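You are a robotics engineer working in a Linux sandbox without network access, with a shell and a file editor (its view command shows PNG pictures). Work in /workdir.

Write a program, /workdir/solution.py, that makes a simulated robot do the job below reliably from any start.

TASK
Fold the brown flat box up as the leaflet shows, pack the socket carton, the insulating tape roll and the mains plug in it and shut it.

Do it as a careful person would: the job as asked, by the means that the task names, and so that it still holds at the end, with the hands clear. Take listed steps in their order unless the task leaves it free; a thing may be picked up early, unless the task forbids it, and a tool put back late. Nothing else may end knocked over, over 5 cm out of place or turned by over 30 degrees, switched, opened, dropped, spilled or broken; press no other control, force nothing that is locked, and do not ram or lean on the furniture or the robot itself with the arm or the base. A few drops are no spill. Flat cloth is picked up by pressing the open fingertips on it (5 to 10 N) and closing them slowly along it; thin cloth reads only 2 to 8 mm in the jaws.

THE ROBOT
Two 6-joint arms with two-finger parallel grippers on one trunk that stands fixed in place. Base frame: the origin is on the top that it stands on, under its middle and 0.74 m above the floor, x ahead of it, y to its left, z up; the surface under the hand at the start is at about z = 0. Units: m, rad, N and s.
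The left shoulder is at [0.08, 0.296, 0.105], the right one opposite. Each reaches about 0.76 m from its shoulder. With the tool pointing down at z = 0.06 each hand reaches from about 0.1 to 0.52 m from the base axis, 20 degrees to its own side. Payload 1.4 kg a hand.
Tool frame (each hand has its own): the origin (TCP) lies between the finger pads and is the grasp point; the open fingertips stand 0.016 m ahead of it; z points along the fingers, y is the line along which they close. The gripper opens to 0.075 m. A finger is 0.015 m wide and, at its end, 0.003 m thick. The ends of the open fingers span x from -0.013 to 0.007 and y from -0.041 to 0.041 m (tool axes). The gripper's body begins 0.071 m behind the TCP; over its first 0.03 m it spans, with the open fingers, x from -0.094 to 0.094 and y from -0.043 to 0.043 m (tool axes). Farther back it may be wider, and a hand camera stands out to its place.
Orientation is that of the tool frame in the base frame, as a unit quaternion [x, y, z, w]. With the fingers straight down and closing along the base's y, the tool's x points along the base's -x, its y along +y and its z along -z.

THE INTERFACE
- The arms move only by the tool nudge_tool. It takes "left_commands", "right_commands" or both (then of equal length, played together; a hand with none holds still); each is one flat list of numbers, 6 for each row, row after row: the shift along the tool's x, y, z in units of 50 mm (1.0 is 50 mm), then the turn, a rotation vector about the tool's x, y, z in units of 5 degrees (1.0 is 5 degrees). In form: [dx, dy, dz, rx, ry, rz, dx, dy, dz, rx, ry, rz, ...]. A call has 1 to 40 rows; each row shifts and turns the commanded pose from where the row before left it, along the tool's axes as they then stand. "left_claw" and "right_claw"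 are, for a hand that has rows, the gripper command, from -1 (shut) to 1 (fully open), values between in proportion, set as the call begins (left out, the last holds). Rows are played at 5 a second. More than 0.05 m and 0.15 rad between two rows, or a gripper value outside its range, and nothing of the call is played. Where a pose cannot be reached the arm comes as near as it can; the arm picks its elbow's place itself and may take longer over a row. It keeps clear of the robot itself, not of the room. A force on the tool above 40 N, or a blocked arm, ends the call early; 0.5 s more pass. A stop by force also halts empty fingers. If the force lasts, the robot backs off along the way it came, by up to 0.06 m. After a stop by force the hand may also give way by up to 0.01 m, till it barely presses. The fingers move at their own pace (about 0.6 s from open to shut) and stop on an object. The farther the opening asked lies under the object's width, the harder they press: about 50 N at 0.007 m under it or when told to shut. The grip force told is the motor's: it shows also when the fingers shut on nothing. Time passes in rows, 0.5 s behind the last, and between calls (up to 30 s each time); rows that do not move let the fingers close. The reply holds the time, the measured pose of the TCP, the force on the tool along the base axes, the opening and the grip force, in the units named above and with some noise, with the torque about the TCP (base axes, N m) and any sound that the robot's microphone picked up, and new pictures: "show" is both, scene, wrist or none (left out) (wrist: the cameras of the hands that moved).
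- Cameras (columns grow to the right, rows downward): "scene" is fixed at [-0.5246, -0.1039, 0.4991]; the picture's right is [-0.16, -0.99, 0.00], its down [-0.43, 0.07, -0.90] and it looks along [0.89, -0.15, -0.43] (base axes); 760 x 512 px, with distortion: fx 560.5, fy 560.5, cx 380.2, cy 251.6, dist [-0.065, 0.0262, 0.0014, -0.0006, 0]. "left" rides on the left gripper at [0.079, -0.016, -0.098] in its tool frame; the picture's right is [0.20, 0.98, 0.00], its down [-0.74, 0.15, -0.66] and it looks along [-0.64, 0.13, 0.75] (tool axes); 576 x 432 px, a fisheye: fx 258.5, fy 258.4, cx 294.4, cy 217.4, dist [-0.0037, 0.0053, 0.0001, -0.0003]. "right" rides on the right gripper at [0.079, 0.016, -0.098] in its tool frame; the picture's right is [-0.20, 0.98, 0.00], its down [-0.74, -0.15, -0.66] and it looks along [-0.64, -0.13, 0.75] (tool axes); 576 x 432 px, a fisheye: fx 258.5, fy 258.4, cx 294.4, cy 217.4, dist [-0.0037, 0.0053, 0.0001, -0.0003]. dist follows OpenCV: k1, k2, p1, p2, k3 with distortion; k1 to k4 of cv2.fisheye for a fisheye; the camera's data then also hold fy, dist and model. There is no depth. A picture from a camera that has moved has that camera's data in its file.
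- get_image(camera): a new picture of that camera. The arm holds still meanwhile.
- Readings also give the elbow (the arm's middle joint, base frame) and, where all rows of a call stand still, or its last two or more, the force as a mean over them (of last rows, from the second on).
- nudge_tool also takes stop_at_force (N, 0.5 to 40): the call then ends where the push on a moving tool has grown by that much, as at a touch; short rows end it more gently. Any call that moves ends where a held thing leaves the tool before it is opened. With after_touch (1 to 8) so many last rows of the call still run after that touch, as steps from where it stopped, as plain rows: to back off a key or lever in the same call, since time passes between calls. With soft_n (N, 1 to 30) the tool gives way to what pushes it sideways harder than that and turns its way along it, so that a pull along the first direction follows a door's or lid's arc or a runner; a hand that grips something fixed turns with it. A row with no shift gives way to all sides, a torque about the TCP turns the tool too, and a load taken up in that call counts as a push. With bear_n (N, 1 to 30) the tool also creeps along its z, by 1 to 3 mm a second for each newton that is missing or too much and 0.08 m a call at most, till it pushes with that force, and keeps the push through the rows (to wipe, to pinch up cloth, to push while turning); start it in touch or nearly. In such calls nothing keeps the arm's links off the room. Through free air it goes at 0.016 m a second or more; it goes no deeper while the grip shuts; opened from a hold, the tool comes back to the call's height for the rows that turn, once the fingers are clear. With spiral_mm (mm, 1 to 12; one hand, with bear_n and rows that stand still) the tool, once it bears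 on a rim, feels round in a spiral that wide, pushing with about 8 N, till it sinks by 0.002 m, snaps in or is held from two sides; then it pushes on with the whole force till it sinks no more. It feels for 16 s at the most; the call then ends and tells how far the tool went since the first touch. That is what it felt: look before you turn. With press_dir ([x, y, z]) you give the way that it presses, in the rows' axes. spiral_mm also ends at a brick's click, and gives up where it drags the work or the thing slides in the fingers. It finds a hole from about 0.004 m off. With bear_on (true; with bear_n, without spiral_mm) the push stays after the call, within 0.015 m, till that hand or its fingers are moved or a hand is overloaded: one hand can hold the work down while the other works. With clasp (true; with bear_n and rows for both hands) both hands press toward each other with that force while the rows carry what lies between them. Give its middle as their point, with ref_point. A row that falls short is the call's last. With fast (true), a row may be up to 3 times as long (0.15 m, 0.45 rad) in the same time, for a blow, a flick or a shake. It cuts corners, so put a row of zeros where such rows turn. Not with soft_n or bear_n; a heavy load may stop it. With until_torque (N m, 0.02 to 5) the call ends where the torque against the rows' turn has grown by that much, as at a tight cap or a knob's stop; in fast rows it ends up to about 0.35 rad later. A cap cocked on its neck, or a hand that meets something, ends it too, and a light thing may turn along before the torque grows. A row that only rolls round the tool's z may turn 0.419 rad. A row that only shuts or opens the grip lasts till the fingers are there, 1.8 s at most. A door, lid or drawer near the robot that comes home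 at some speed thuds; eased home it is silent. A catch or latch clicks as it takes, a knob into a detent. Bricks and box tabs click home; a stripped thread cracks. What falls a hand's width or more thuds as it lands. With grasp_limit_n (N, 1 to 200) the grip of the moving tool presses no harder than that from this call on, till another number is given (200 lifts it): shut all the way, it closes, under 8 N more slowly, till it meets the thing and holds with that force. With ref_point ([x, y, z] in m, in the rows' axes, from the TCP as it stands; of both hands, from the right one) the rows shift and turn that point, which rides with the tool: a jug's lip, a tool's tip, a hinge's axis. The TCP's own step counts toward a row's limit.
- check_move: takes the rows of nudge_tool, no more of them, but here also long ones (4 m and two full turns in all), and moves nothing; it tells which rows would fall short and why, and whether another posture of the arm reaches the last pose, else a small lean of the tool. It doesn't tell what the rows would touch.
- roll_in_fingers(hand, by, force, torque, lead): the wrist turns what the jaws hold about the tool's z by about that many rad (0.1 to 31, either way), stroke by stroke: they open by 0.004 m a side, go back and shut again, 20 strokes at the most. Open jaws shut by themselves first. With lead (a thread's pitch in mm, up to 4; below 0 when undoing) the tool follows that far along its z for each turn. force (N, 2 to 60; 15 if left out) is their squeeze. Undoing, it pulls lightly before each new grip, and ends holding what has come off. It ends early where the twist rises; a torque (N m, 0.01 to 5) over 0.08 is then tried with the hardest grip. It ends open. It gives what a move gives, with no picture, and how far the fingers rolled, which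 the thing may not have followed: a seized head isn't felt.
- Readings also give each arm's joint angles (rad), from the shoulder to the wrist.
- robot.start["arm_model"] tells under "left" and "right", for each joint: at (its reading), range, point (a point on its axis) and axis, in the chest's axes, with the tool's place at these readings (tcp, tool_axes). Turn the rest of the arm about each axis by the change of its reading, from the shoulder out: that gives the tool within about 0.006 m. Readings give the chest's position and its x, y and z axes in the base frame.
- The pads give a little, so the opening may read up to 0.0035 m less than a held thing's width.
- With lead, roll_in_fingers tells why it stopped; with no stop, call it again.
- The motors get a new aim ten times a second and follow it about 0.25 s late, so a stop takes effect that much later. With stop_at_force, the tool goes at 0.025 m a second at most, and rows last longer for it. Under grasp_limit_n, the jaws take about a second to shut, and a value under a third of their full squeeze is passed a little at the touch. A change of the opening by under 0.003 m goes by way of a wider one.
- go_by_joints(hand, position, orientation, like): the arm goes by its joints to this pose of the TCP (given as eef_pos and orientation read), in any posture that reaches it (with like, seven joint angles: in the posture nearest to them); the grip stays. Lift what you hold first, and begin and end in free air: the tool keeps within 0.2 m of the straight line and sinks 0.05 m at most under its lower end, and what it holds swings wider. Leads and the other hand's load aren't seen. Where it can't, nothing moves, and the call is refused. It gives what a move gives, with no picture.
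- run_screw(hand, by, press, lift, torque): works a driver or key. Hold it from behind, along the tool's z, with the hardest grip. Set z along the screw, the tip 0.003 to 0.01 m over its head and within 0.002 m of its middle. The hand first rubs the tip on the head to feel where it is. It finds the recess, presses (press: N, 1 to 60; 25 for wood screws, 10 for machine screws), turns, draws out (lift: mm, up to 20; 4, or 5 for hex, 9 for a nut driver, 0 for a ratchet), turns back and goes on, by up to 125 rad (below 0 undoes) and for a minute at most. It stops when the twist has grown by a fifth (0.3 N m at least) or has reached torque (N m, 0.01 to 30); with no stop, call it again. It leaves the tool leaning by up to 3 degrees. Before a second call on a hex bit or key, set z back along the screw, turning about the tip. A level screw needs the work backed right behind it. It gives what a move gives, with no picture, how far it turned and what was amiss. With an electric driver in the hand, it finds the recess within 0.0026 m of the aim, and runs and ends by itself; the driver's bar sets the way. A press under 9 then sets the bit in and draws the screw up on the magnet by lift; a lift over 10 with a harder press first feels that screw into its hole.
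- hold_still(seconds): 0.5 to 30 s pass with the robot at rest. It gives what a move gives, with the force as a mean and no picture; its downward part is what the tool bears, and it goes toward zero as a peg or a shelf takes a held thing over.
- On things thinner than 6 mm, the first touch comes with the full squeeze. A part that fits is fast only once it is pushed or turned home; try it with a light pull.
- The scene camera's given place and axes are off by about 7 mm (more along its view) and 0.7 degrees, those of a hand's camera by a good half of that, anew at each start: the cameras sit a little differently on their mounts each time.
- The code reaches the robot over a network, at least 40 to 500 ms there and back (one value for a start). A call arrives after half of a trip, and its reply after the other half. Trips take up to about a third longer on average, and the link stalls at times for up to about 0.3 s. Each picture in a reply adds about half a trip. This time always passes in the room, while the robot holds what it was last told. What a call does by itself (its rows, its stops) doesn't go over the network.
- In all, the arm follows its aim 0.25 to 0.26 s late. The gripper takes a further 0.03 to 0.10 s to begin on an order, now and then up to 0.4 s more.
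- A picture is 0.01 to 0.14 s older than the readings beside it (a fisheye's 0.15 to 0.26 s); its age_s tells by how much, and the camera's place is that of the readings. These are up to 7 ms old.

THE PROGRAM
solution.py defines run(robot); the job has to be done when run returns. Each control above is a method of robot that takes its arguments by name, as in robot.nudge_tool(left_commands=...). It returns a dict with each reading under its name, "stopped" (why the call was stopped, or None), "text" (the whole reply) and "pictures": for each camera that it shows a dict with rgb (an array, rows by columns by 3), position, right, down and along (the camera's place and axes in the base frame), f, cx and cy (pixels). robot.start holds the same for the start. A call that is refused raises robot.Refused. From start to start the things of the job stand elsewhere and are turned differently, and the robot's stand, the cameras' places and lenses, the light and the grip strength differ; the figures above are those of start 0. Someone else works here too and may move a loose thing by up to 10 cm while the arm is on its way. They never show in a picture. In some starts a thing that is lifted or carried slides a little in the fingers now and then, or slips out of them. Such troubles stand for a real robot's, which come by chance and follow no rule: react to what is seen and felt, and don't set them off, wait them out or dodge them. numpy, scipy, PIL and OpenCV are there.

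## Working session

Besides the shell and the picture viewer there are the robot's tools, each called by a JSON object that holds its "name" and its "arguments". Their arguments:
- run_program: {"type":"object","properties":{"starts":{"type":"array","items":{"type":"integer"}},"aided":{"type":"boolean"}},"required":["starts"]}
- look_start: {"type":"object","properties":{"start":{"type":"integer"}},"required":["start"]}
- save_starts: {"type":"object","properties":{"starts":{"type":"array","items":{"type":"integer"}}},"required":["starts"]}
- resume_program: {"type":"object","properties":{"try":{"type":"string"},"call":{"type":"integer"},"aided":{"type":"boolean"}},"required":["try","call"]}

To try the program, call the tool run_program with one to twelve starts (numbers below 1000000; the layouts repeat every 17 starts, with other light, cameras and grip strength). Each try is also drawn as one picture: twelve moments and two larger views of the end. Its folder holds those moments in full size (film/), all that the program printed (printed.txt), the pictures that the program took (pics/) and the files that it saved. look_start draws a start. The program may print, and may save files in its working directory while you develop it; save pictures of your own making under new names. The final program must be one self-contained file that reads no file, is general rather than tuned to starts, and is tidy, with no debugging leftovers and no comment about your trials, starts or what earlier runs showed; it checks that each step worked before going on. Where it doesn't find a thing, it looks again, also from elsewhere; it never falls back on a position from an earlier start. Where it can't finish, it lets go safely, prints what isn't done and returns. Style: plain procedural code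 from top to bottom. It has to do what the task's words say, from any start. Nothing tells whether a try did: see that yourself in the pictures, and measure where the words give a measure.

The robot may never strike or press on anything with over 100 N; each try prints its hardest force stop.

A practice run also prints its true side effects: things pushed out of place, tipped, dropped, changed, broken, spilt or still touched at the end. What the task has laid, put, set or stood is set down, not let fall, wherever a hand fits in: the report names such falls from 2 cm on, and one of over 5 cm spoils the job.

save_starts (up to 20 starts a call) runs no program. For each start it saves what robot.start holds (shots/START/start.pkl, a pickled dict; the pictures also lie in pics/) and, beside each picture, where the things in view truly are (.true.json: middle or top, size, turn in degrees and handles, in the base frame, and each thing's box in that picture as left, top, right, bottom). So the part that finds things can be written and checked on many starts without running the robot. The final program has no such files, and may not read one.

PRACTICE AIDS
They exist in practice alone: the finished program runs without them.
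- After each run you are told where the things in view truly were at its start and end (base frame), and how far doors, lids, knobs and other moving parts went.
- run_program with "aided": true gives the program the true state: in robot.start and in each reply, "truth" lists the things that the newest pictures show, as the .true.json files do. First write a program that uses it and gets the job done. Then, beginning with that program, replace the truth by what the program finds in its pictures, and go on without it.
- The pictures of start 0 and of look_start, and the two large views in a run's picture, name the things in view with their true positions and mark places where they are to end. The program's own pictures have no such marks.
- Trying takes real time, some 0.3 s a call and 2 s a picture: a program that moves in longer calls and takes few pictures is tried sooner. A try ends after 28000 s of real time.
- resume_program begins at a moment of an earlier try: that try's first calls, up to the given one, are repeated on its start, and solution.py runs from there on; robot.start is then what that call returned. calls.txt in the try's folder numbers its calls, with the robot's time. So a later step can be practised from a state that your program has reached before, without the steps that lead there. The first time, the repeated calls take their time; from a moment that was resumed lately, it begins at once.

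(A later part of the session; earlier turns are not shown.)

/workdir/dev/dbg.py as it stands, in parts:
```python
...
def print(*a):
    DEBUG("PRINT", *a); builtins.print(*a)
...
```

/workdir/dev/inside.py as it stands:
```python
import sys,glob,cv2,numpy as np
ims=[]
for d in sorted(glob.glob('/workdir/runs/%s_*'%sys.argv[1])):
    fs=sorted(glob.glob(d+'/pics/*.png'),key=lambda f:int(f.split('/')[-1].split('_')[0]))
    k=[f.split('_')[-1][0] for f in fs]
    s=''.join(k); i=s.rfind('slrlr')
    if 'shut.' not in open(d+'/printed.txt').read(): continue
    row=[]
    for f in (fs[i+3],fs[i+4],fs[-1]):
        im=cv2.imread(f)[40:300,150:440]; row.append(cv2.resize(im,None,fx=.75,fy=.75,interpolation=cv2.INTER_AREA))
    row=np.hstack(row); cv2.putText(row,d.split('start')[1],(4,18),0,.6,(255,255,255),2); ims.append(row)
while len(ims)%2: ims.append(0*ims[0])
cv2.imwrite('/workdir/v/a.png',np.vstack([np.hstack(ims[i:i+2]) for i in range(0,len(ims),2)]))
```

{"name": "run_program", "arguments": {"starts": [226,227,228,229,230,231,232,237,238,255]}}

```text
start 226: the program ran to its end; ended at 1066 s after 514 calls; force stops 0; side effects: none; picture: runs/118_start226/film.png
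truly, at the start (base frame, m): brown flat box middle [0.339, -0.148, 0.002], turned 90.0 degrees; socket carton middle [0.392, -0.334, 0.013], turned -153.0 degrees; brown flat box inside top [0.337, -0.148, 0.003], turned 90.0 degrees; insulating tape roll middle [0.279, 0.065, 0.009], turned 115.0 degrees; mains plug middle [0.196, 0.065, 0.01], turned -56.0 degrees; brown flat box left front ear middle [0.424, -0.263, 0.002], turned to -0.0 degrees (shut 90.0, open 0.0); brown flat box left side middle [0.338, -0.262, 0.002], turned to 0.0 degrees (shut 90.0, open 0.0); brown flat box left back ear middle [0.254, -0.261, 0.002], turned to 0.0 degrees (shut 90.0, open 0.0); brown flat box front wall middle [0.423, -0.149, 0.002], turned to -0.0 degrees (shut 90.0, open 0.0); brown flat box wall top middle [0.449, -0.149, 0.002], turned to -0.0 degrees (shut 90.0, open 0.0); brown flat box inner wall middle [0.474, -0.149, 0.002], turned to -0.0 degrees (shut 90.0, open 0.0); brown flat box back wall middle [0.254, -0.147, 0.002], turned to -0.0 degrees (shut 90.0, open 0.0); brown flat box left lid wing middle [0.172, -0.25, 0.002], turned to 0.0 degrees (shut 90.0, open 0.0); brown flat box right front ear middle [0.426, -0.035, 0.002], turned to -0.0 degrees (shut 90.0, open 0.0); brown flat box lid middle [0.175, -0.146, 0.002], turned to -0.0 degrees (shut 90.0, open 0.0); brown flat box right side middle [0.34, -0.034, 0.002], turned to 0.0 degrees (shut 90.0, open 0.0)
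truly, at the end (base frame, m): brown flat box middle [0.302, -0.119, 0.002], turned 20.0 degrees; brown flat box inside top [0.301, -0.117, 0.003], turned 20.0 degrees; brown flat box wall top middle [0.322, -0.174, 0.047], turned to 84.0 degrees (shut 90.0, open 0.0); brown flat box front wall middle [0.323, -0.177, 0.024], turned to 89.4 degrees (shut 90.0, open 0.0); brown flat box inner wall middle [0.321, -0.17, 0.025], turned to 95.0 degrees (shut 90.0, open 0.0); brown flat box lid flap middle [0.319, -0.166, 0.028], turned to 86.5 degrees (shut 90.0, open 0.0); brown flat box left lid wing middle [0.218, -0.144, 0.03], turned to 87.7 degrees (shut 90.0, open 0.0); brown flat box lid middle [0.299, -0.112, 0.046], turned to 93.1 degrees (shut 90.0, open 0.0); brown flat box left side middle [0.216, -0.15, 0.024], turned to 89.8 degrees (shut 90.0, open 0.0); brown flat box right lid wing middle [0.383, -0.084, 0.03], turned to 87.7 degrees (shut 90.0, open 0.0); brown flat box right side middle [0.388, -0.087, 0.024], turned to 89.8 degrees (shut 90.0, open 0.0); brown flat box back wall middle [0.28, -0.06, 0.024], turned to 87.2 degrees (shut 90.0, open 0.0); leaflet middle [-0.152, -0.279, 0.133], turned 90.0 degrees
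truly, parts that move: brown flat box left front ear turns from 90 (shut) to 0 (open) degrees: -0 at the start, -9.6 to 144.6 on the way, 89.6 at the end; brown flat box left side turns from 90 (shut) to 0 (open) degrees: 0 at the start, 0 to 139 on the way, 89.8 at the end; brown flat box left back ear turns from 90 (shut) to 0 (open) degrees: 0 at the start, -9.6 to 153.2 on the way, 89.4 at the end; brown flat box front wall turns from 90 (shut) to 0 (open) degrees: -0 at the start, -0.1 to 91.1 on the way, 89.4 at the end; brown flat box wall top turns from 90 (shut) to 0 (open) degrees: -0 at the start, -0.1 to 110.1 on the way, 84 at the end; brown flat box inner wall turns from 90 (shut) to 0 (open) degrees: -0 at the start, -0.2 to 108.8 on the way, 95 at the end; brown flat box back wall turns from 90 (shut) to 0 (open) degrees: -0 at the start, -0.3 to 90.7 on the way, 87.2 at the end; brown flat box left lid wing turns from 90 (shut) to 0 (open) degrees: 0 at the start, 0 to 154.5 on the way, 87.7 at the end
The box is folded, packed and shut.

start 227: the program ran to its end; ended at 1003 s after 494 calls; force stops 0; side effects: none; picture: runs/118_start227/film.png
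truly, at the start (base frame, m): brown flat box middle [0.25, -0.032, 0.002], turned 114.0 degrees; socket carton middle [0.262, -0.412, 0.013], turned -134.0 degrees; brown flat box inside top [0.248, -0.033, 0.003], turned 114.0 degrees; insulating tape roll middle [0.304, 0.182, 0.009], turned -113.0 degrees; mains plug middle [0.171, 0.202, 0.01], turned 178.0 degrees; brown flat box left side middle [0.295, -0.137, 0.002], turned to 0.0 degrees (shut 90.0, open 0.0); brown flat box left front ear middle [0.375, -0.102, 0.002], turned to -0.0 degrees (shut 90.0, open 0.0); brown flat box right front ear middle [0.283, 0.107, 0.002], turned to -0.0 degrees (shut 90.0, open 0.0); brown flat box left back ear middle [0.219, -0.17, 0.002], turned to 0.0 degrees (shut 90.0, open 0.0); brown flat box inner wall middle [0.374, 0.022, 0.002], turned to 0.0 degrees (shut 90.0, open 0.0); brown flat box left lid wing middle [0.139, -0.194, 0.002], turned to 0.0 degrees (shut 90.0, open 0.0); brown flat box wall top middle [0.351, 0.012, 0.002], turned to -0.0 degrees (shut 90.0, open 0.0); brown flat box right side middle [0.204, 0.072, 0.002], turned to 0.0 degrees (shut 90.0, open 0.0); brown flat box front wall middle [0.327, 0.001, 0.002], turned to -0.0 degrees (shut 90.0, open 0.0); brown flat box back wall middle [0.172, -0.066, 0.002], turned to -0.0 degrees (shut 90.0, open 0.0); brown flat box lid middle [0.1, -0.098, 0.002], turned to -0.0 degrees (shut 90.0, open 0.0)
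truly, at the end (base frame, m): brown flat box middle [0.306, -0.119, 0.002], turned 20.0 degrees; brown flat box inside top [0.306, -0.117, 0.003], turned 20.0 degrees; brown flat box wall top middle [0.326, -0.174, 0.047], turned to 82.8 degrees (shut 90.0, open 0.0); brown flat box front wall middle [0.327, -0.177, 0.024], turned to 89.4 degrees (shut 90.0, open 0.0); brown flat box inner wall middle [0.325, -0.171, 0.025], turned to 96.2 degrees (shut 90.0, open 0.0); brown flat box lid flap middle [0.323, -0.166, 0.028], turned to 86.4 degrees (shut 90.0, open 0.0); brown flat box left lid wing middle [0.222, -0.144, 0.03], turned to 87.7 degrees (shut 90.0, open 0.0); brown flat box lid middle [0.304, -0.112, 0.046], turned to 93.1 degrees (shut 90.0, open 0.0); brown flat box left side middle [0.22, -0.15, 0.024], turned to 89.8 degrees (shut 90.0, open 0.0); brown flat box right lid wing middle [0.388, -0.085, 0.03], turned to 87.7 degrees (shut 90.0, open 0.0); brown flat box right side middle [0.393, -0.088, 0.024], turned to 89.8 degrees (shut 90.0, open 0.0); brown flat box back wall middle [0.285, -0.06, 0.024], turned to 87.2 degrees (shut 90.0, open 0.0)
truly, parts that move: brown flat box left side turns from 90 (shut) to 0 (open) degrees: 0 at the start, 0 to 139.3 on the way, 89.8 at the end; brown flat box left front ear turns from 90 (shut) to 0 (open) degrees: -0 at the start, -10.1 to 144.3 on the way, 89.6 at the end; brown flat box right front ear turns from 90 (shut) to 0 (open) degrees: -0 at the start, -9.1 to 141.6 on the way, 89.6 at the end; brown flat box left back ear turns from 90 (shut) to 0 (open) degrees: 0 at the start, -10.1 to 156.9 on the way, 89.5 at the end; brown flat box inner wall turns from 90 (shut) to 0 (open) degrees: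 0 at the start, -0.1 to 106.8 on the way, 96.2 at the end; brown flat box left lid wing turns from 90 (shut) to 0 (open) degrees: 0 at the start, -0.2 to 154.9 on the way, 87.7 at the end; brown flat box wall top turns from 90 (shut) to 0 (open) degrees: -0 at the start, -0 to 104.7 on the way, 82.8 at the end; brown flat box right side turns from 90 (shut) to 0 (open) degrees: 0 at the start, 0 to 138.8 on the way, 89.8 at the end
The box is folded, packed and shut.

start 228: the program ran to its end; ended at 989 s after 481 calls; force stops 0; side effects: none; picture: runs/118_start228/film.png
truly, at the start (base frame, m): brown flat box middle [0.168, -0.098, 0.002], turned 78.0 degrees; socket carton middle [0.299, -0.312, 0.013], turned 133.0 degrees; brown flat box inside top [0.166, -0.097, 0.003], turned 78.0 degrees; insulating tape roll middle [0.193, 0.096, 0.009], turned -62.0 degrees; mains plug middle [0.187, 0.22, 0.01], turned 124.0 degrees; brown flat box left front ear middle [0.23, -0.227, 0.002], turned to -0.0 degrees (shut 90.0, open 0.0); brown flat box inner wall middle [0.301, -0.125, 0.002], turned to 0.0 degrees (shut 90.0, open 0.0); brown flat box wall top middle [0.276, -0.12, 0.002], turned to 0.0 degrees (shut 90.0, open 0.0); brown flat box front wall middle [0.251, -0.115, 0.002], turned to 0.0 degrees (shut 90.0, open 0.0); brown flat box left side middle [0.145, -0.21, 0.002], turned to -0.0 degrees (shut 90.0, open 0.0); brown flat box right front ear middle [0.276, -0.003, 0.002], turned to 0.0 degrees (shut 90.0, open 0.0); brown flat box right side middle [0.191, 0.014, 0.002], turned to -0.0 degrees (shut 90.0, open 0.0); brown flat box left back ear middle [0.063, -0.193, 0.002], turned to 0.0 degrees (shut 90.0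, open 0.0); brown flat box back wall middle [0.085, -0.081, 0.002], turned to -0.0 degrees (shut 90.0, open 0.0); brown flat box right back ear middle [0.109, 0.031, 0.002], turned to 0.0 degrees (shut 90.0, open 0.0); brown flat box left lid wing middle [-0.015, -0.166, 0.002], turned to 0.0 degrees (shut 90.0, open 0.0)
truly, at the end (base frame, m): brown flat box middle [0.297, -0.114, 0.002], turned 21.0 degrees; brown flat box inside top [0.296, -0.113, 0.003], turned 21.0 degrees; brown flat box wall top middle [0.318, -0.169, 0.047], turned to 81.4 degrees (shut 90.0, open 0.0); brown flat box front wall middle [0.32, -0.172, 0.024], turned to 89.4 degrees (shut 90.0, open 0.0); brown flat box inner wall middle [0.317, -0.165, 0.025], turned to 97.6 degrees (shut 90.0, open 0.0); brown flat box lid flap middle [0.315, -0.161, 0.028], turned to 86.4 degrees (shut 90.0, open 0.0); brown flat box lid middle [0.295, -0.108, 0.046], turned to 93.1 degrees (shut 90.0, open 0.0); brown flat box left lid wing middle [0.214, -0.142, 0.03], turned to 87.7 degrees (shut 90.0, open 0.0); brown flat box left side middle [0.212, -0.148, 0.024], turned to 89.9 degrees (shut 90.0, open 0.0); brown flat box right lid wing middle [0.377, -0.078, 0.03], turned to 87.7 degrees (shut 90.0, open 0.0); brown flat box right side middle [0.382, -0.081, 0.024], turned to 89.9 degrees (shut 90.0, open 0.0); brown flat box back wall middle [0.274, -0.056, 0.024], turned to 87.2 degrees (shut 90.0, open 0.0)
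truly, parts that move: brown flat box left front ear turns from 90 (shut) to 0 (open) degrees: -0 at the start, -6.9 to 144.1 on the way, 89.6 at the end; brown flat box inner wall turns from 90 (shut) to 0 (open) degrees: 0 at the start, -0.2 to 109.6 on the way, 97.6 at the end; brown flat box wall top turns from 90 (shut) to 0 (open) degrees: 0 at the start, 0 to 106.2 on the way, 81.4 at the end; brown flat box front wall turns from 90 (shut) to 0 (open) degrees: 0 at the start, -0.1 to 91.3 on the way, 89.4 at the end; brown flat box left side turns from 90 (shut) to 0 (open) degrees: -0 at the start, -0 to 137.8 on the way, 89.9 at the end; brown flat box right front ear turns from 90 (shut) to 0 (open) degrees: 0 at the start, -8.9 to 145.1 on the way, 89.6 at the end; brown flat box right side turns from 90 (shut) to 0 (open) degrees: -0 at the start, -0 to 138.7 on the way, 89.9 at the end; brown flat box left back ear turns from 90 (shut) to 0 (open) degrees: 0 at the start, -6.9 to 156.2 on the way, 89.4 at the end
The box is folded, packed and shut.

start 229: the program ran to its end; ended at 1042 s after 473 calls; force stops 0; side effects: none; picture: runs/118_start229/film.png
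truly, at the start (base frame, m): brown flat box middle [0.198, -0.221, 0.002], turned 85.0 degrees; brown flat box inside top [0.196, -0.221, 0.003], turned 85.0 degrees; insulating tape roll middle [0.13, 0.139, 0.009], turned 46.0 degrees; mains plug middle [0.203, -0.016, 0.01], turned -123.0 degrees; brown flat box inner wall middle [0.333, -0.233, 0.002], turned to 0.0 degrees (shut 90.0, open 0.0); brown flat box wall top middle [0.308, -0.231, 0.002], turned to -0.0 degrees (shut 90.0, open 0.0); brown flat box left front ear middle [0.274, -0.342, 0.002], turned to -0.0 degrees (shut 90.0, open 0.0); brown flat box front wall middle [0.282, -0.229, 0.002], turned to -0.0 degrees (shut 90.0, open 0.0); brown flat box right front ear middle [0.294, -0.115, 0.002], turned to -0.0 degrees (shut 90.0, open 0.0); brown flat box left side middle [0.188, -0.335, 0.002], turned to 0.0 degrees (shut 90.0, open 0.0); brown flat box right side middle [0.208, -0.108, 0.002], turned to 0.0 degrees (shut 90.0, open 0.0); brown flat box left back ear middle [0.105, -0.327, 0.002], turned to 0.0 degrees (shut 90.0, open 0.0); brown flat box back wall middle [0.114, -0.214, 0.002], turned to -0.0 degrees (shut 90.0, open 0.0); brown flat box right back ear middle [0.125, -0.1, 0.002], turned to 0.0 degrees (shut 90.0, open 0.0); brown flat box lid middle [0.035, -0.207, 0.002], turned to -0.0 degrees (shut 90.0, open 0.0); brown flat box left lid wing middle [0.023, -0.31, 0.002], turned to 0.0 degrees (shut 90.0, open 0.0)
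truly, at the end (base frame, m): brown flat box middle [0.304, -0.106, 0.002], turned 22.0 degrees; brown flat box inside top [0.304, -0.104, 0.003], turned 22.0 degrees; brown flat box wall top middle [0.326, -0.16, 0.047], turned to 83.3 degrees (shut 90.0, open 0.0); brown flat box front wall middle [0.328, -0.163, 0.024], turned to 89.4 degrees (shut 90.0, open 0.0); brown flat box inner wall middle [0.325, -0.156, 0.025], turned to 95.7 degrees (shut 90.0, open 0.0); brown flat box lid flap middle [0.323, -0.152, 0.026], turned to 85.7 degrees (shut 90.0, open 0.0); brown flat box left side middle [0.219, -0.14, 0.024], turned to 89.8 degrees (shut 90.0, open 0.0); brown flat box left lid wing middle [0.221, -0.134, 0.029], turned to 87.6 degrees (shut 90.0, open 0.0); brown flat box lid middle [0.302, -0.099, 0.045], turned to 93.9 degrees (shut 90.0, open 0.0); brown flat box right lid wing middle [0.384, -0.068, 0.029], turned to 87.6 degrees (shut 90.0, open 0.0); brown flat box right side middle [0.389, -0.071, 0.024], turned to 89.8 degrees (shut 90.0, open 0.0); brown flat box back wall middle [0.281, -0.048, 0.024], turned to 87.2 degrees (shut 90.0, open 0.0)
truly, parts that move: brown flat box inner wall turns from 90 (shut) to 0 (open) degrees: 0 at the start, -0.2 to 111.2 on the way, 95.7 at the end; brown flat box wall top turns from 90 (shut) to 0 (open) degrees: -0 at the start, -0 to 108.3 on the way, 83.3 at the end; brown flat box left front ear turns from 90 (shut) to 0 (open) degrees: -0 at the start, -6.7 to 145.8 on the way, 89.6 at the end; brown flat box front wall turns from 90 (shut) to 0 (open) degrees: -0 at the start, -0.1 to 91.1 on the way, 89.4 at the end; brown flat box right front ear turns from 90 (shut) to 0 (open) degrees: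 -0 at the start, -8.5 to 142.9 on the way, 89.6 at the end; brown flat box left side turns from 90 (shut) to 0 (open) degrees: 0 at the start, 0 to 137.6 on the way, 89.8 at the end; brown flat box right side turns from 90 (shut) to 0 (open) degrees: 0 at the start, -0.1 to 138.5 on the way, 89.8 at the end; brown flat box left back ear turns from 90 (shut) to 0 (open) degrees: 0 at the start, -6.6 to 156.1 on the way, 89.4 at the end
The box is folded, packed and shut.

start 230: the program ran to its end; ended at 1064 s after 493 calls; force stops 0; side effects: none; picture: runs/118_start230/film.png
truly, at the start (base frame, m): brown flat box middle [0.188, 0.106, 0.002], turned 110.0 degrees; socket carton middle [0.336, -0.192, 0.013], turned -35.0 degrees; brown flat box inside top [0.187, 0.106, 0.003], turned 110.0 degrees; insulating tape roll middle [0.214, 0.384, 0.009], turned -9.0 degrees; mains plug middle [0.295, 0.343, 0.01], turned 151.0 degrees; brown flat box inner wall middle [0.315, 0.153, 0.002], turned to 0.0 degrees (shut 90.0, open 0.0); brown flat box right front ear middle [0.23, 0.243, 0.002], turned to -0.0 degrees (shut 90.0, open 0.0); brown flat box wall top middle [0.291, 0.144, 0.002], turned to -0.0 degrees (shut 90.0, open 0.0); brown flat box front wall middle [0.267, 0.135, 0.002], turned to -0.0 degrees (shut 90.0, open 0.0); brown flat box right side middle [0.148, 0.213, 0.002], turned to 0.0 degrees (shut 90.0, open 0.0); brown flat box left front ear middle [0.309, 0.029, 0.002], turned to -0.0 degrees (shut 90.0, open 0.0); brown flat box left side middle [0.228, -0.001, 0.002], turned to 0.0 degrees (shut 90.0, open 0.0); brown flat box right back ear middle [0.07, 0.184, 0.002], turned to 0.0 degrees (shut 90.0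, open 0.0); brown flat box back wall middle [0.109, 0.077, 0.002], turned to -0.0 degrees (shut 90.0, open 0.0); brown flat box left back ear middle [0.149, -0.03, 0.002], turned to 0.0 degrees (shut 90.0, open 0.0); brown flat box left lid wing middle [0.068, -0.049, 0.002], turned to 0.0 degrees (shut 90.0, open 0.0)
truly, at the end (base frame, m): brown flat box middle [0.3, -0.113, 0.002], turned 21.0 degrees; brown flat box inside top [0.3, -0.112, 0.003], turned 21.0 degrees; brown flat box wall top middle [0.321, -0.168, 0.047], turned to 82.4 degrees (shut 90.0, open 0.0); brown flat box front wall middle [0.322, -0.171, 0.024], turned to 89.4 degrees (shut 90.0, open 0.0); brown flat box inner wall middle [0.32, -0.165, 0.025], turned to 96.6 degrees (shut 90.0, open 0.0); brown flat box lid flap middle [0.318, -0.16, 0.027], turned to 86.3 degrees (shut 90.0, open 0.0); brown flat box left lid wing middle [0.217, -0.14, 0.029], turned to 87.7 degrees (shut 90.0, open 0.0); brown flat box lid middle [0.298, -0.107, 0.046], turned to 93.3 degrees (shut 90.0, open 0.0); brown flat box left side middle [0.215, -0.146, 0.024], turned to 89.8 degrees (shut 90.0, open 0.0); brown flat box right lid wing middle [0.381, -0.078, 0.029], turned to 87.7 degrees (shut 90.0, open 0.0); brown flat box right side middle [0.386, -0.081, 0.024], turned to 89.8 degrees (shut 90.0, open 0.0); brown flat box back wall middle [0.278, -0.055, 0.024], turned to 87.2 degrees (shut 90.0, open 0.0)
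truly, parts that move: brown flat box inner wall turns from 90 (shut) to 0 (open) degrees: 0 at the start, -0.2 to 110.1 on the way, 96.6 at the end; brown flat box right front ear turns from 90 (shut) to 0 (open) degrees: -0 at the start, -10.4 to 142.5 on the way, 89.6 at the end; brown flat box wall top turns from 90 (shut) to 0 (open) degrees: -0 at the start, -0 to 105.1 on the way, 82.4 at the end; brown flat box front wall turns from 90 (shut) to 0 (open) degrees: -0 at the start, -0.1 to 90.8 on the way, 89.4 at the end; brown flat box right side turns from 90 (shut) to 0 (open) degrees: 0 at the start, 0 to 139.4 on the way, 89.8 at the end; brown flat box left front ear turns from 90 (shut) to 0 (open) degrees: -0 at the start, -9.7 to 144 on the way, 89.6 at the end; brown flat box left side turns from 90 (shut) to 0 (open) degrees: 0 at the start, 0 to 139.1 on the way, 89.8 at the end; brown flat box right back ear turns from 90 (shut) to 0 (open) degrees: 0 at the start, -10.4 to 154.9 on the way, 91.3 at the end
The box is folded, packed and shut.

start 231: the program ran to its end; ended at 990 s after 485 calls; force stops 0; side effects: none; picture: runs/118_start231/film.png
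truly, at the start (base frame, m): brown flat box middle [0.28, -0.146, 0.002], turned 73.0 degrees; socket carton middle [0.315, -0.39, 0.013], turned 136.0 degrees; brown flat box inside top [0.279, -0.145, 0.003], turned 73.0 degrees; insulating tape roll middle [0.329, 0.203, 0.009], turned -172.0 degrees; mains plug middle [0.335, 0.109, 0.01], turned 15.0 degrees; brown flat box left front ear middle [0.329, -0.281, 0.002], turned to -0.0 degrees (shut 90.0, open 0.0); brown flat box inner wall middle [0.41, -0.186, 0.002], turned to -0.0 degrees (shut 90.0, open 0.0); brown flat box wall top middle [0.385, -0.179, 0.002], turned to -0.0 degrees (shut 90.0, open 0.0); brown flat box front wall middle [0.361, -0.171, 0.002], turned to -0.0 degrees (shut 90.0, open 0.0); brown flat box left side middle [0.246, -0.255, 0.002], turned to 0.0 degrees (shut 90.0, open 0.0); brown flat box right front ear middle [0.397, -0.063, 0.002], turned to -0.0 degrees (shut 90.0, open 0.0); brown flat box left back ear middle [0.166, -0.23, 0.002], turned to 0.0 degrees (shut 90.0, open 0.0); brown flat box back wall middle [0.2, -0.121, 0.002], turned to -0.0 degrees (shut 90.0, open 0.0); brown flat box right side middle [0.314, -0.037, 0.002], turned to 0.0 degrees (shut 90.0, open 0.0); brown flat box left lid wing middle [0.091, -0.195, 0.002], turned to 0.0 degrees (shut 90.0, open 0.0); brown flat box right back ear middle [0.235, -0.012, 0.002], turned to 0.0 degrees (shut 90.0, open 0.0)
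truly, at the end (base frame, m): brown flat box middle [0.293, -0.106, 0.002], turned 22.0 degrees; brown flat box inside top [0.292, -0.105, 0.003], turned 22.0 degrees; brown flat box wall top middle [0.315, -0.161, 0.047], turned to 86.6 degrees (shut 90.0, open 0.0); brown flat box front wall middle [0.316, -0.164, 0.024], turned to 89.3 degrees (shut 90.0, open 0.0); brown flat box inner wall middle [0.314, -0.157, 0.025], turned to 92.5 degrees (shut 90.0, open 0.0); brown flat box lid flap middle [0.312, -0.153, 0.027], turned to 86.1 degrees (shut 90.0, open 0.0); brown flat box left lid wing middle [0.21, -0.135, 0.029], turned to 87.6 degrees (shut 90.0, open 0.0); brown flat box left side middle [0.208, -0.141, 0.024], turned to 89.8 degrees (shut 90.0, open 0.0); brown flat box lid middle [0.29, -0.1, 0.046], turned to 93.5 degrees (shut 90.0, open 0.0); brown flat box right lid wing middle [0.373, -0.069, 0.029], turned to 87.6 degrees (shut 90.0, open 0.0); brown flat box right side middle [0.378, -0.072, 0.024], turned to 89.7 degrees (shut 90.0, open 0.0); brown flat box back wall middle [0.27, -0.048, 0.024], turned to 87.2 degrees (shut 90.0, open 0.0); leaflet middle [-0.163, -0.246, 0.133], turned 86.0 degrees
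truly, parts that move: brown flat box left front ear turns from 90 (shut) to 0 (open) degrees: -0 at the start, -10.3 to 146.1 on the way, 89.6 at the end; brown flat box inner wall turns from 90 (shut) to 0 (open) degrees: -0 at the start, -0.2 to 107.2 on the way, 92.5 at the end; brown flat box wall top turns from 90 (shut) to 0 (open) degrees: -0 at the start, -0 to 109.1 on the way, 86.6 at the end; brown flat box front wall turns from 90 (shut) to 0 (open) degrees: -0 at the start, -0.1 to 90.9 on the way, 89.3 at the end; brown flat box left side turns from 90 (shut) to 0 (open) degrees: 0 at the start, 0 to 139.4 on the way, 89.8 at the end; brown flat box right front ear turns from 90 (shut) to 0 (open) degrees: -0 at the start, -17.1 to 143.5 on the way, 89.6 at the end; brown flat box left back ear turns from 90 (shut) to 0 (open) degrees: 0 at the start, -10.3 to 153.9 on the way, 89.4 at the end; brown flat box back wall turns from 90 (shut) to 0 (open) degrees: -0 at the start, -0.4 to 90.7 on the way, 87.2 at the end
The box is folded, packed and shut.

start 232: the program ran to its end; ended at 970 s after 466 calls; force stops 0; side effects: none; picture: runs/118_start232/film.png
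truly, at the start (base frame, m): brown flat box middle [0.273, 0.204, 0.002], turned 95.0 degrees; socket carton middle [0.267, -0.154, 0.013], turned -86.0 degrees; brown flat box inside top [0.271, 0.204, 0.003], turned 95.0 degrees; insulating tape roll middle [0.148, 0.473, 0.009], turned -174.0 degrees; mains plug middle [0.256, 0.397, 0.01], turned -21.0 degrees; brown flat box right front ear middle [0.35, 0.325, 0.002], turned to -0.0 degrees (shut 90.0, open 0.0); brown flat box inner wall middle [0.408, 0.215, 0.002], turned to -0.0 degrees (shut 90.0, open 0.0); brown flat box wall top middle [0.383, 0.213, 0.002], turned to -0.0 degrees (shut 90.0, open 0.0); brown flat box front wall middle [0.357, 0.211, 0.002], turned to -0.0 degrees (shut 90.0, open 0.0); brown flat box right side middle [0.263, 0.318, 0.002], turned to 0.0 degrees (shut 90.0, open 0.0); brown flat box left front ear middle [0.369, 0.097, 0.002], turned to -0.0 degrees (shut 90.0, open 0.0); brown flat box back wall middle [0.189, 0.197, 0.002], turned to -0.0 degrees (shut 90.0, open 0.0); brown flat box left side middle [0.282, 0.09, 0.002], turned to 0.0 degrees (shut 90.0, open 0.0); brown flat box left back ear middle [0.199, 0.083, 0.002], turned to 0.0 degrees (shut 90.0, open 0.0); brown flat box lid middle [0.11, 0.19, 0.002], turned to -0.0 degrees (shut 90.0, open 0.0); brown flat box left lid wing middle [0.116, 0.087, 0.002], turned to 0.0 degrees (shut 90.0, open 0.0)
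truly, at the end (base frame, m): brown flat box middle [0.304, -0.112, 0.002], turned 21.0 degrees; brown flat box inside top [0.303, -0.11, 0.003], turned 21.0 degrees; brown flat box wall top middle [0.325, -0.166, 0.047], turned to 82.3 degrees (shut 90.0, open 0.0); brown flat box front wall middle [0.326, -0.169, 0.024], turned to 89.4 degrees (shut 90.0, open 0.0); brown flat box inner wall middle [0.324, -0.163, 0.025], turned to 96.7 degrees (shut 90.0, open 0.0); brown flat box lid flap middle [0.322, -0.158, 0.028], turned to 86.5 degrees (shut 90.0, open 0.0); brown flat box left lid wing middle [0.221, -0.14, 0.03], turned to 87.7 degrees (shut 90.0, open 0.0); brown flat box left side middle [0.219, -0.145, 0.024], turned to 89.7 degrees (shut 90.0, open 0.0); brown flat box lid middle [0.301, -0.105, 0.046], turned to 93.1 degrees (shut 90.0, open 0.0); brown flat box right lid wing middle [0.384, -0.075, 0.03], turned to 87.7 degrees (shut 90.0, open 0.0); brown flat box right side middle [0.389, -0.078, 0.024], turned to 89.7 degrees (shut 90.0, open 0.0); brown flat box back wall middle [0.281, -0.053, 0.024], turned to 87.2 degrees (shut 90.0, open 0.0)
truly, parts that move: brown flat box right front ear turns from 90 (shut) to 0 (open) degrees: -0 at the start, -9.9 to 143.8 on the way, 89.6 at the end; brown flat box inner wall turns from 90 (shut) to 0 (open) degrees: -0 at the start, -0.4 to 109.2 on the way, 96.7 at the end; brown flat box wall top turns from 90 (shut) to 0 (open) degrees: -0 at the start, -0 to 106.6 on the way, 82.3 at the end; brown flat box front wall turns from 90 (shut) to 0 (open) degrees: -0 at the start, -0.1 to 91.2 on the way, 89.4 at the end; brown flat box right side turns from 90 (shut) to 0 (open) degrees: 0 at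 the start, 0 to 139.2 on the way, 89.7 at the end; brown flat box left front ear turns from 90 (shut) to 0 (open) degrees: -0 at the start, -8.1 to 142.5 on the way, 89.6 at the end; brown flat box back wall turns from 90 (shut) to 0 (open) degrees: -0 at the start, -0.4 to 90.7 on the way, 87.2 at the end; brown flat box left side turns from 90 (shut) to 0 (open) degrees: 0 at the start, 0 to 138.3 on the way, 89.7 at the end
The box is folded, packed and shut.

start 237: the program ran to its end; ended at 977 s after 461 calls; force stops 0; side effects: none; picture: runs/118_start237/film.png
truly, at the start (base frame, m): brown flat box middle [0.221, 0.243, 0.002], turned 66.0 degrees; socket carton middle [0.254, 0.011, 0.013], turned -166.0 degrees; brown flat box inside top [0.219, 0.244, 0.003], turned 66.0 degrees; insulating tape roll middle [0.204, 0.557, 0.009], turned 116.0 degrees; mains plug middle [0.046, 0.576, 0.01], turned 100.0 degrees; brown flat box right front ear middle [0.346, 0.313, 0.002], turned to -0.0 degrees (shut 90.0, open 0.0); brown flat box inner wall middle [0.345, 0.189, 0.002], turned to -0.0 degrees (shut 90.0, open 0.0); brown flat box wall top middle [0.322, 0.199, 0.002], turned to -0.0 degrees (shut 90.0, open 0.0); brown flat box front wall middle [0.298, 0.209, 0.002], turned to -0.0 degrees (shut 90.0, open 0.0); brown flat box right side middle [0.266, 0.348, 0.002], turned to 0.0 degrees (shut 90.0, open 0.0); brown flat box right back ear middle [0.189, 0.381, 0.002], turned to 0.0 degrees (shut 90.0, open 0.0); brown flat box left front ear middle [0.255, 0.104, 0.002], turned to -0.0 degrees (shut 90.0, open 0.0); brown flat box back wall middle [0.143, 0.277, 0.002], turned to -0.0 degrees (shut 90.0, open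 0.0); brown flat box left side middle [0.175, 0.138, 0.002], turned to 0.0 degrees (shut 90.0, open 0.0); brown flat box right lid wing middle [0.11, 0.404, 0.002], turned to 0.0 degrees (shut 90.0, open 0.0); brown flat box left back ear middle [0.099, 0.172, 0.002], turned to 0.0 degrees (shut 90.0, open 0.0)
truly, at the end (base frame, m): brown flat box middle [0.309, -0.116, 0.002], turned 21.0 degrees; brown flat box inside top [0.308, -0.114, 0.003], turned 21.0 degrees; brown flat box wall top middle [0.329, -0.171, 0.047], turned to 81.3 degrees (shut 90.0, open 0.0); brown flat box front wall middle [0.33, -0.174, 0.024], turned to 89.4 degrees (shut 90.0, open 0.0); brown flat box inner wall middle [0.328, -0.167, 0.025], turned to 97.7 degrees (shut 90.0, open 0.0); brown flat box lid flap middle [0.326, -0.163, 0.028], turned to 86.4 degrees (shut 90.0, open 0.0); brown flat box left lid wing middle [0.225, -0.142, 0.03], turned to 87.7 degrees (shut 90.0, open 0.0); brown flat box left side middle [0.223, -0.148, 0.024], turned to 89.9 degrees (shut 90.0, open 0.0); brown flat box lid middle [0.306, -0.109, 0.046], turned to 93.2 degrees (shut 90.0, open 0.0); brown flat box right lid wing middle [0.389, -0.081, 0.03], turned to 87.7 degrees (shut 90.0, open 0.0); brown flat box right side middle [0.394, -0.084, 0.024], turned to 89.8 degrees (shut 90.0, open 0.0); brown flat box back wall middle [0.287, -0.057, 0.024], turned to 87.2 degrees (shut 90.0, open 0.0)
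truly, parts that move: brown flat box right front ear turns from 90 (shut) to 0 (open) degrees: -0 at the start, -8.7 to 142.6 on the way, 89.6 at the end; brown flat box inner wall turns from 90 (shut) to 0 (open) degrees: -0 at the start, -0.4 to 110.6 on the way, 97.7 at the end; brown flat box wall top turns from 90 (shut) to 0 (open) degrees: -0 at the start, -0 to 106.4 on the way, 81.3 at the end; brown flat box front wall turns from 90 (shut) to 0 (open) degrees: -0 at the start, -0.1 to 90.7 on the way, 89.4 at the end; brown flat box right side turns from 90 (shut) to 0 (open) degrees: 0 at the start, 0 to 138.6 on the way, 89.8 at the end; brown flat box right back ear turns from 90 (shut) to 0 (open) degrees: 0 at the start, -8.7 to 154.6 on the way, 91.8 at the end; brown flat box left front ear turns from 90 (shut) to 0 (open) degrees: -0 at the start, -8.2 to 145.7 on the way, 89.6 at the end; brown flat box back wall turns from 90 (shut) to 0 (open) degrees: -0 at the start, -0.3 to 90.8 on the way, 87.2 at the end
The box is folded, packed and shut.

start 238: the program ran to its end; ended at 1169 s after 491 calls; force stops 1, the hardest at 40 N; side effects: none; picture: runs/118_start238/film.png
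truly, at the start (base frame, m): brown flat box middle [0.294, -0.321, 0.002], turned -137.0 degrees; socket carton middle [0.055, -0.102, 0.013], turned 111.0 degrees; brown flat box inside top [0.295, -0.322, 0.003], turned -137.0 degrees; insulating tape roll middle [0.526, -0.588, 0.009], turned 90.0 degrees; mains plug middle [0.586, -0.346, 0.01], turned 153.0 degrees; brown flat box left back ear middle [0.435, -0.304, 0.002], turned to 0.0 degrees (shut 90.0, open 0.0); brown flat box left side middle [0.378, -0.243, 0.002], turned to 0.0 degrees (shut 90.0, open 0.0); brown flat box back wall middle [0.352, -0.382, 0.002], turned to -0.0 degrees (shut 90.0, open 0.0); brown flat box left lid wing middle [0.483, -0.372, 0.002], turned to 0.0 degrees (shut 90.0, open 0.0); brown flat box left front ear middle [0.319, -0.18, 0.002], turned to -0.0 degrees (shut 90.0, open 0.0); brown flat box lid middle [0.405, -0.44, 0.002], turned to -0.0 degrees (shut 90.0, open 0.0); brown flat box front wall middle [0.237, -0.259, 0.002], turned to -0.0 degrees (shut 90.0, open 0.0); brown flat box wall top middle [0.219, -0.24, 0.002], turned to -0.0 degrees (shut 90.0, open 0.0); brown flat box lid flap middle [0.456, -0.495, 0.002], turned to 0.0 degrees (shut 90.0, open 0.0); brown flat box right back ear middle [0.268, -0.46, 0.002], turned to 0.0 degrees (shut 90.0, open 0.0); brown flat box inner wall middle [0.202, -0.221, 0.002], turned to 0.0 degrees (shut 90.0, open 0.0)
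truly, at the end (base frame, m): brown flat box middle [0.315, -0.105, 0.002], turned 23.0 degrees; brown flat box wall top middle [0.338, -0.159, 0.047], turned to 81.9 degrees (shut 90.0, open 0.0); brown flat box front wall middle [0.339, -0.162, 0.024], turned to 89.4 degrees (shut 90.0, open 0.0); brown flat box inner wall middle [0.336, -0.156, 0.025], turned to 97.1 degrees (shut 90.0, open 0.0); brown flat box lid flap middle [0.334, -0.152, 0.028], turned to 86.5 degrees (shut 90.0, open 0.0); brown flat box left lid wing middle [0.232, -0.135, 0.03], turned to 87.7 degrees (shut 90.0, open 0.0); brown flat box left side middle [0.231, -0.141, 0.024], turned to 89.8 degrees (shut 90.0, open 0.0); brown flat box lid middle [0.312, -0.099, 0.046], turned to 93.0 degrees (shut 90.0, open 0.0); brown flat box right side middle [0.399, -0.07, 0.024], turned to 89.8 degrees (shut 90.0, open 0.0); brown flat box back wall middle [0.29, -0.048, 0.024], turned to 87.2 degrees (shut 90.0, open 0.0); leaflet middle [0.623, -0.125, 0.133], turned -56.0 degrees
truly, parts that move: brown flat box left back ear turns from 90 (shut) to 0 (open) degrees: 0 at the start, -11.7 to 155.9 on the way, 89.4 at the end; brown flat box left side turns from 90 (shut) to 0 (open) degrees: 0 at the start, 0 to 140 on the way, 89.8 at the end; brown flat box back wall turns from 90 (shut) to 0 (open) degrees: -0 at the start, -0.4 to 90.8 on the way, 87.2 at the end; brown flat box left lid wing turns from 90 (shut) to 0 (open) degrees: 0 at the start, 0 to 155 on the way, 87.7 at the end; brown flat box left front ear turns from 90 (shut) to 0 (open) degrees: -0 at the start, -11.7 to 143.2 on the way, 89.6 at the end; brown flat box lid turns from 90 (shut) to 0 (open) degrees: -0 at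 the start, -1.4 to 93.1 on the way, 93 at the end; brown flat box front wall turns from 90 (shut) to 0 (open) degrees: -0 at the start, -0.2 to 91.4 on the way, 89.4 at the end; brown flat box wall top turns from 90 (shut) to 0 (open) degrees: -0 at the start, -0 to 105 on the way, 81.9 at the end
The box is folded, packed and shut.

start 255: the program ran to its end; ended at 1085 s after 534 calls; force stops 0; side effects: none; picture: runs/118_start255/film.png
truly, at the start (base frame, m): brown flat box middle [0.294, -0.321, 0.002], turned -137.0 degrees; socket carton middle [0.055, -0.102, 0.013], turned 111.0 degrees; brown flat box inside top [0.295, -0.322, 0.003], turned -137.0 degrees; insulating tape roll middle [0.526, -0.588, 0.009], turned 90.0 degrees; mains plug middle [0.586, -0.346, 0.01], turned 153.0 degrees; brown flat box left back ear middle [0.435, -0.304, 0.002], turned to 0.0 degrees (shut 90.0, open 0.0); brown flat box left side middle [0.378, -0.243, 0.002], turned to 0.0 degrees (shut 90.0, open 0.0); brown flat box back wall middle [0.352, -0.382, 0.002], turned to -0.0 degrees (shut 90.0, open 0.0); brown flat box left lid wing middle [0.483, -0.372, 0.002], turned to 0.0 degrees (shut 90.0, open 0.0); brown flat box left front ear middle [0.319, -0.18, 0.002], turned to -0.0 degrees (shut 90.0, open 0.0); brown flat box lid middle [0.405, -0.44, 0.002], turned to -0.0 degrees (shut 90.0, open 0.0); brown flat box front wall middle [0.237, -0.259, 0.002], turned to -0.0 degrees (shut 90.0, open 0.0); brown flat box wall top middle [0.219, -0.24, 0.002], turned to -0.0 degrees (shut 90.0, open 0.0); brown flat box lid flap middle [0.456, -0.495, 0.002], turned to 0.0 degrees (shut 90.0, open 0.0); brown flat box right back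 ear middle [0.268, -0.46, 0.002], turned to 0.0 degrees (shut 90.0, open 0.0); brown flat box inner wall middle [0.202, -0.221, 0.002], turned to 0.0 degrees (shut 90.0, open 0.0)
truly, at the end (base frame, m): brown flat box middle [0.313, -0.104, 0.002], turned 23.0 degrees; brown flat box wall top middle [0.336, -0.158, 0.047], turned to 81.5 degrees (shut 90.0, open 0.0); brown flat box front wall middle [0.337, -0.161, 0.024], turned to 89.4 degrees (shut 90.0, open 0.0); brown flat box inner wall middle [0.335, -0.154, 0.025], turned to 97.4 degrees (shut 90.0, open 0.0); brown flat box lid flap middle [0.333, -0.15, 0.028], turned to 86.7 degrees (shut 90.0, open 0.0); brown flat box left lid wing middle [0.231, -0.134, 0.03], turned to 87.7 degrees (shut 90.0, open 0.0); brown flat box left side middle [0.229, -0.14, 0.024], turned to 89.8 degrees (shut 90.0, open 0.0); brown flat box lid middle [0.31, -0.097, 0.046], turned to 92.9 degrees (shut 90.0, open 0.0); brown flat box right side middle [0.398, -0.068, 0.024], turned to 89.8 degrees (shut 90.0, open 0.0); brown flat box back wall middle [0.289, -0.046, 0.024], turned to 87.2 degrees (shut 90.0, open 0.0); leaflet middle [0.624, -0.125, 0.133], turned -56.0 degrees
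truly, parts that move: brown flat box left back ear turns from 90 (shut) to 0 (open) degrees: 0 at the start, -9.4 to 156.4 on the way, 89.4 at the end; brown flat box left side turns from 90 (shut) to 0 (open) degrees: 0 at the start, 0 to 139 on the way, 89.8 at the end; brown flat box back wall turns from 90 (shut) to 0 (open) degrees: -0 at the start, -0.3 to 90.8 on the way, 87.2 at the end; brown flat box left lid wing turns from 90 (shut) to 0 (open) degrees: 0 at the start, 0 to 155.4 on the way, 87.7 at the end; brown flat box left front ear turns from 90 (shut) to 0 (open) degrees: -0 at the start, -9.4 to 146 on the way, 89.6 at the end; brown flat box lid turns from 90 (shut) to 0 (open) degrees: -0 at the start, -0.6 to 92.9 on the way, 92.9 at the end; brown flat box front wall turns from 90 (shut) to 0 (open) degrees: -0 at the start, -0.1 to 90.8 on the way, 89.4 at the end; brown flat box wall top turns from 90 (shut) to 0 (open) degrees: -0 at the start, -0 to 106 on the way, 81.5 at the end
The box is folded, packed and shut.
```

```bash
cd /workdir && cmp solution.py dev/solution_118.py && echo same && wc -l solution.py && python3 dev/inside.py 118
```

```text
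same
1704 solution.py
```

View /workdir/v/a.png

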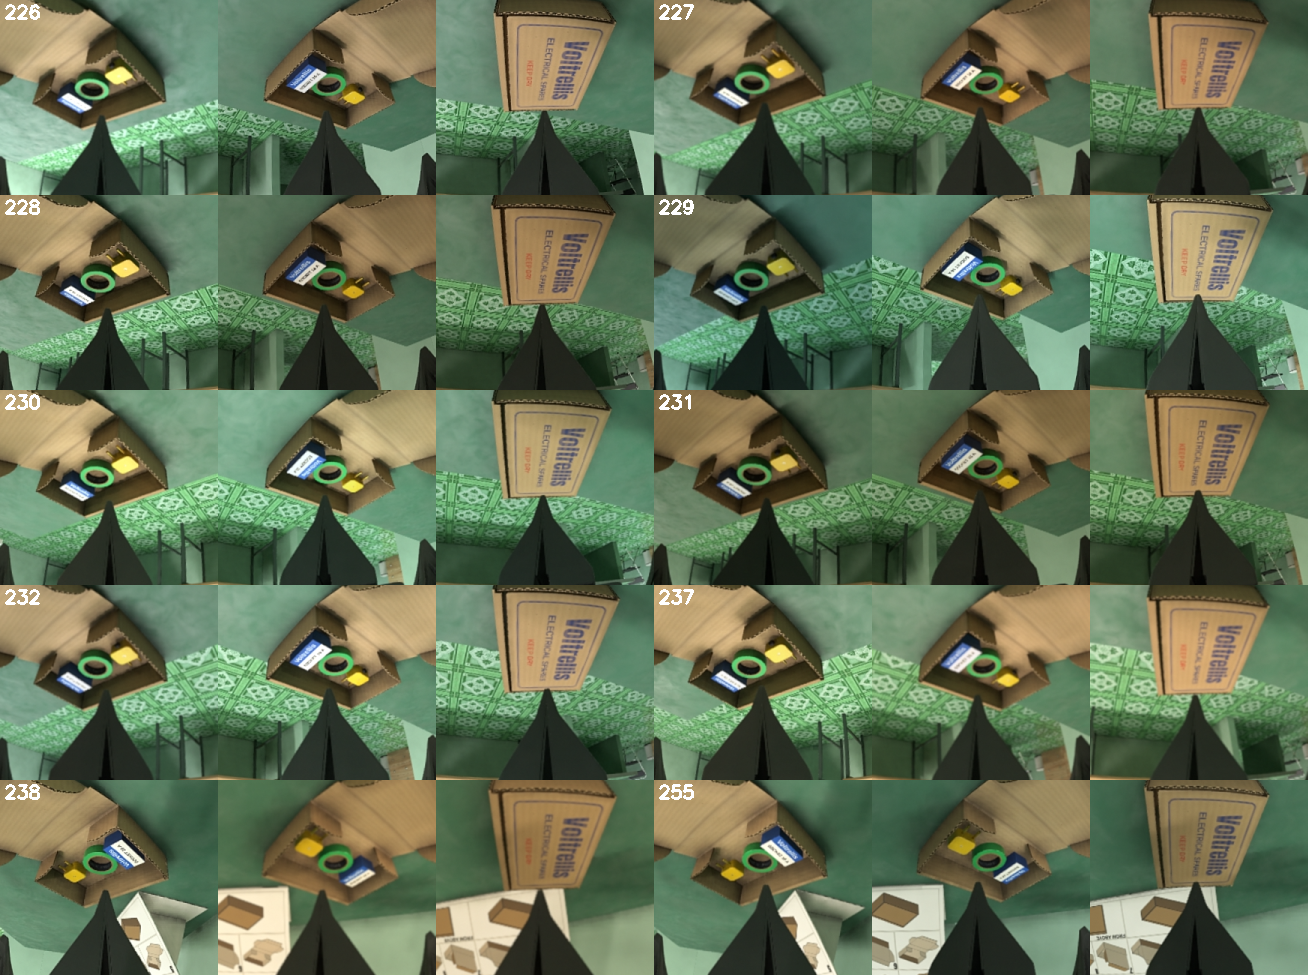

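```bash
cd /workdir && cat dev/inside.py && python3 -c "import ast;ast.parse(open('solution.py').read());print('ok')" && grep -nE "open\(|imwrite|truth|pickle|np\.save|np\.load" solution.py; python3 -c "
from PIL import Image;print(Image.open('/workdir/v/a.png').size)"
```

```text
import sys,glob,cv2,numpy as np
ims=[]
for d in sorted(glob.glob('/workdir/runs/%s_*'%sys.argv[1])):
    fs=sorted(glob.glob(d+'/pics/*.png'),key=lambda f:int(f.split('/')[-1].split('_')[0]))
    k=[f.split('_')[-1][0] for f in fs]
    s=''.join(k); i=s.rfind('slrlr')
    if 'shut.' not in open(d+'/printed.txt').read(): continue
    row=[]
    for f in (fs[i+3],fs[i+4],fs[-1]):
        im=cv2.imread(f)[40:300,150:440]; row.append(cv2.resize(im,None,fx=.75,fy=.75,interpolation=cv2.INTER_AREA))
    row=np.hstack(row); cv2.putText(row,d.split('start')[1],(4,18),0,.6,(255,255,255),2); ims.append(row)
while len(ims)%2: ims.append(0*ims[0])
cv2.imwrite('/workdir/v/a.png',np.vstack([np.hstack(ims[i:i+2]) for i in range(0,len(ims),2)]))
ok
(1308, 975)
```

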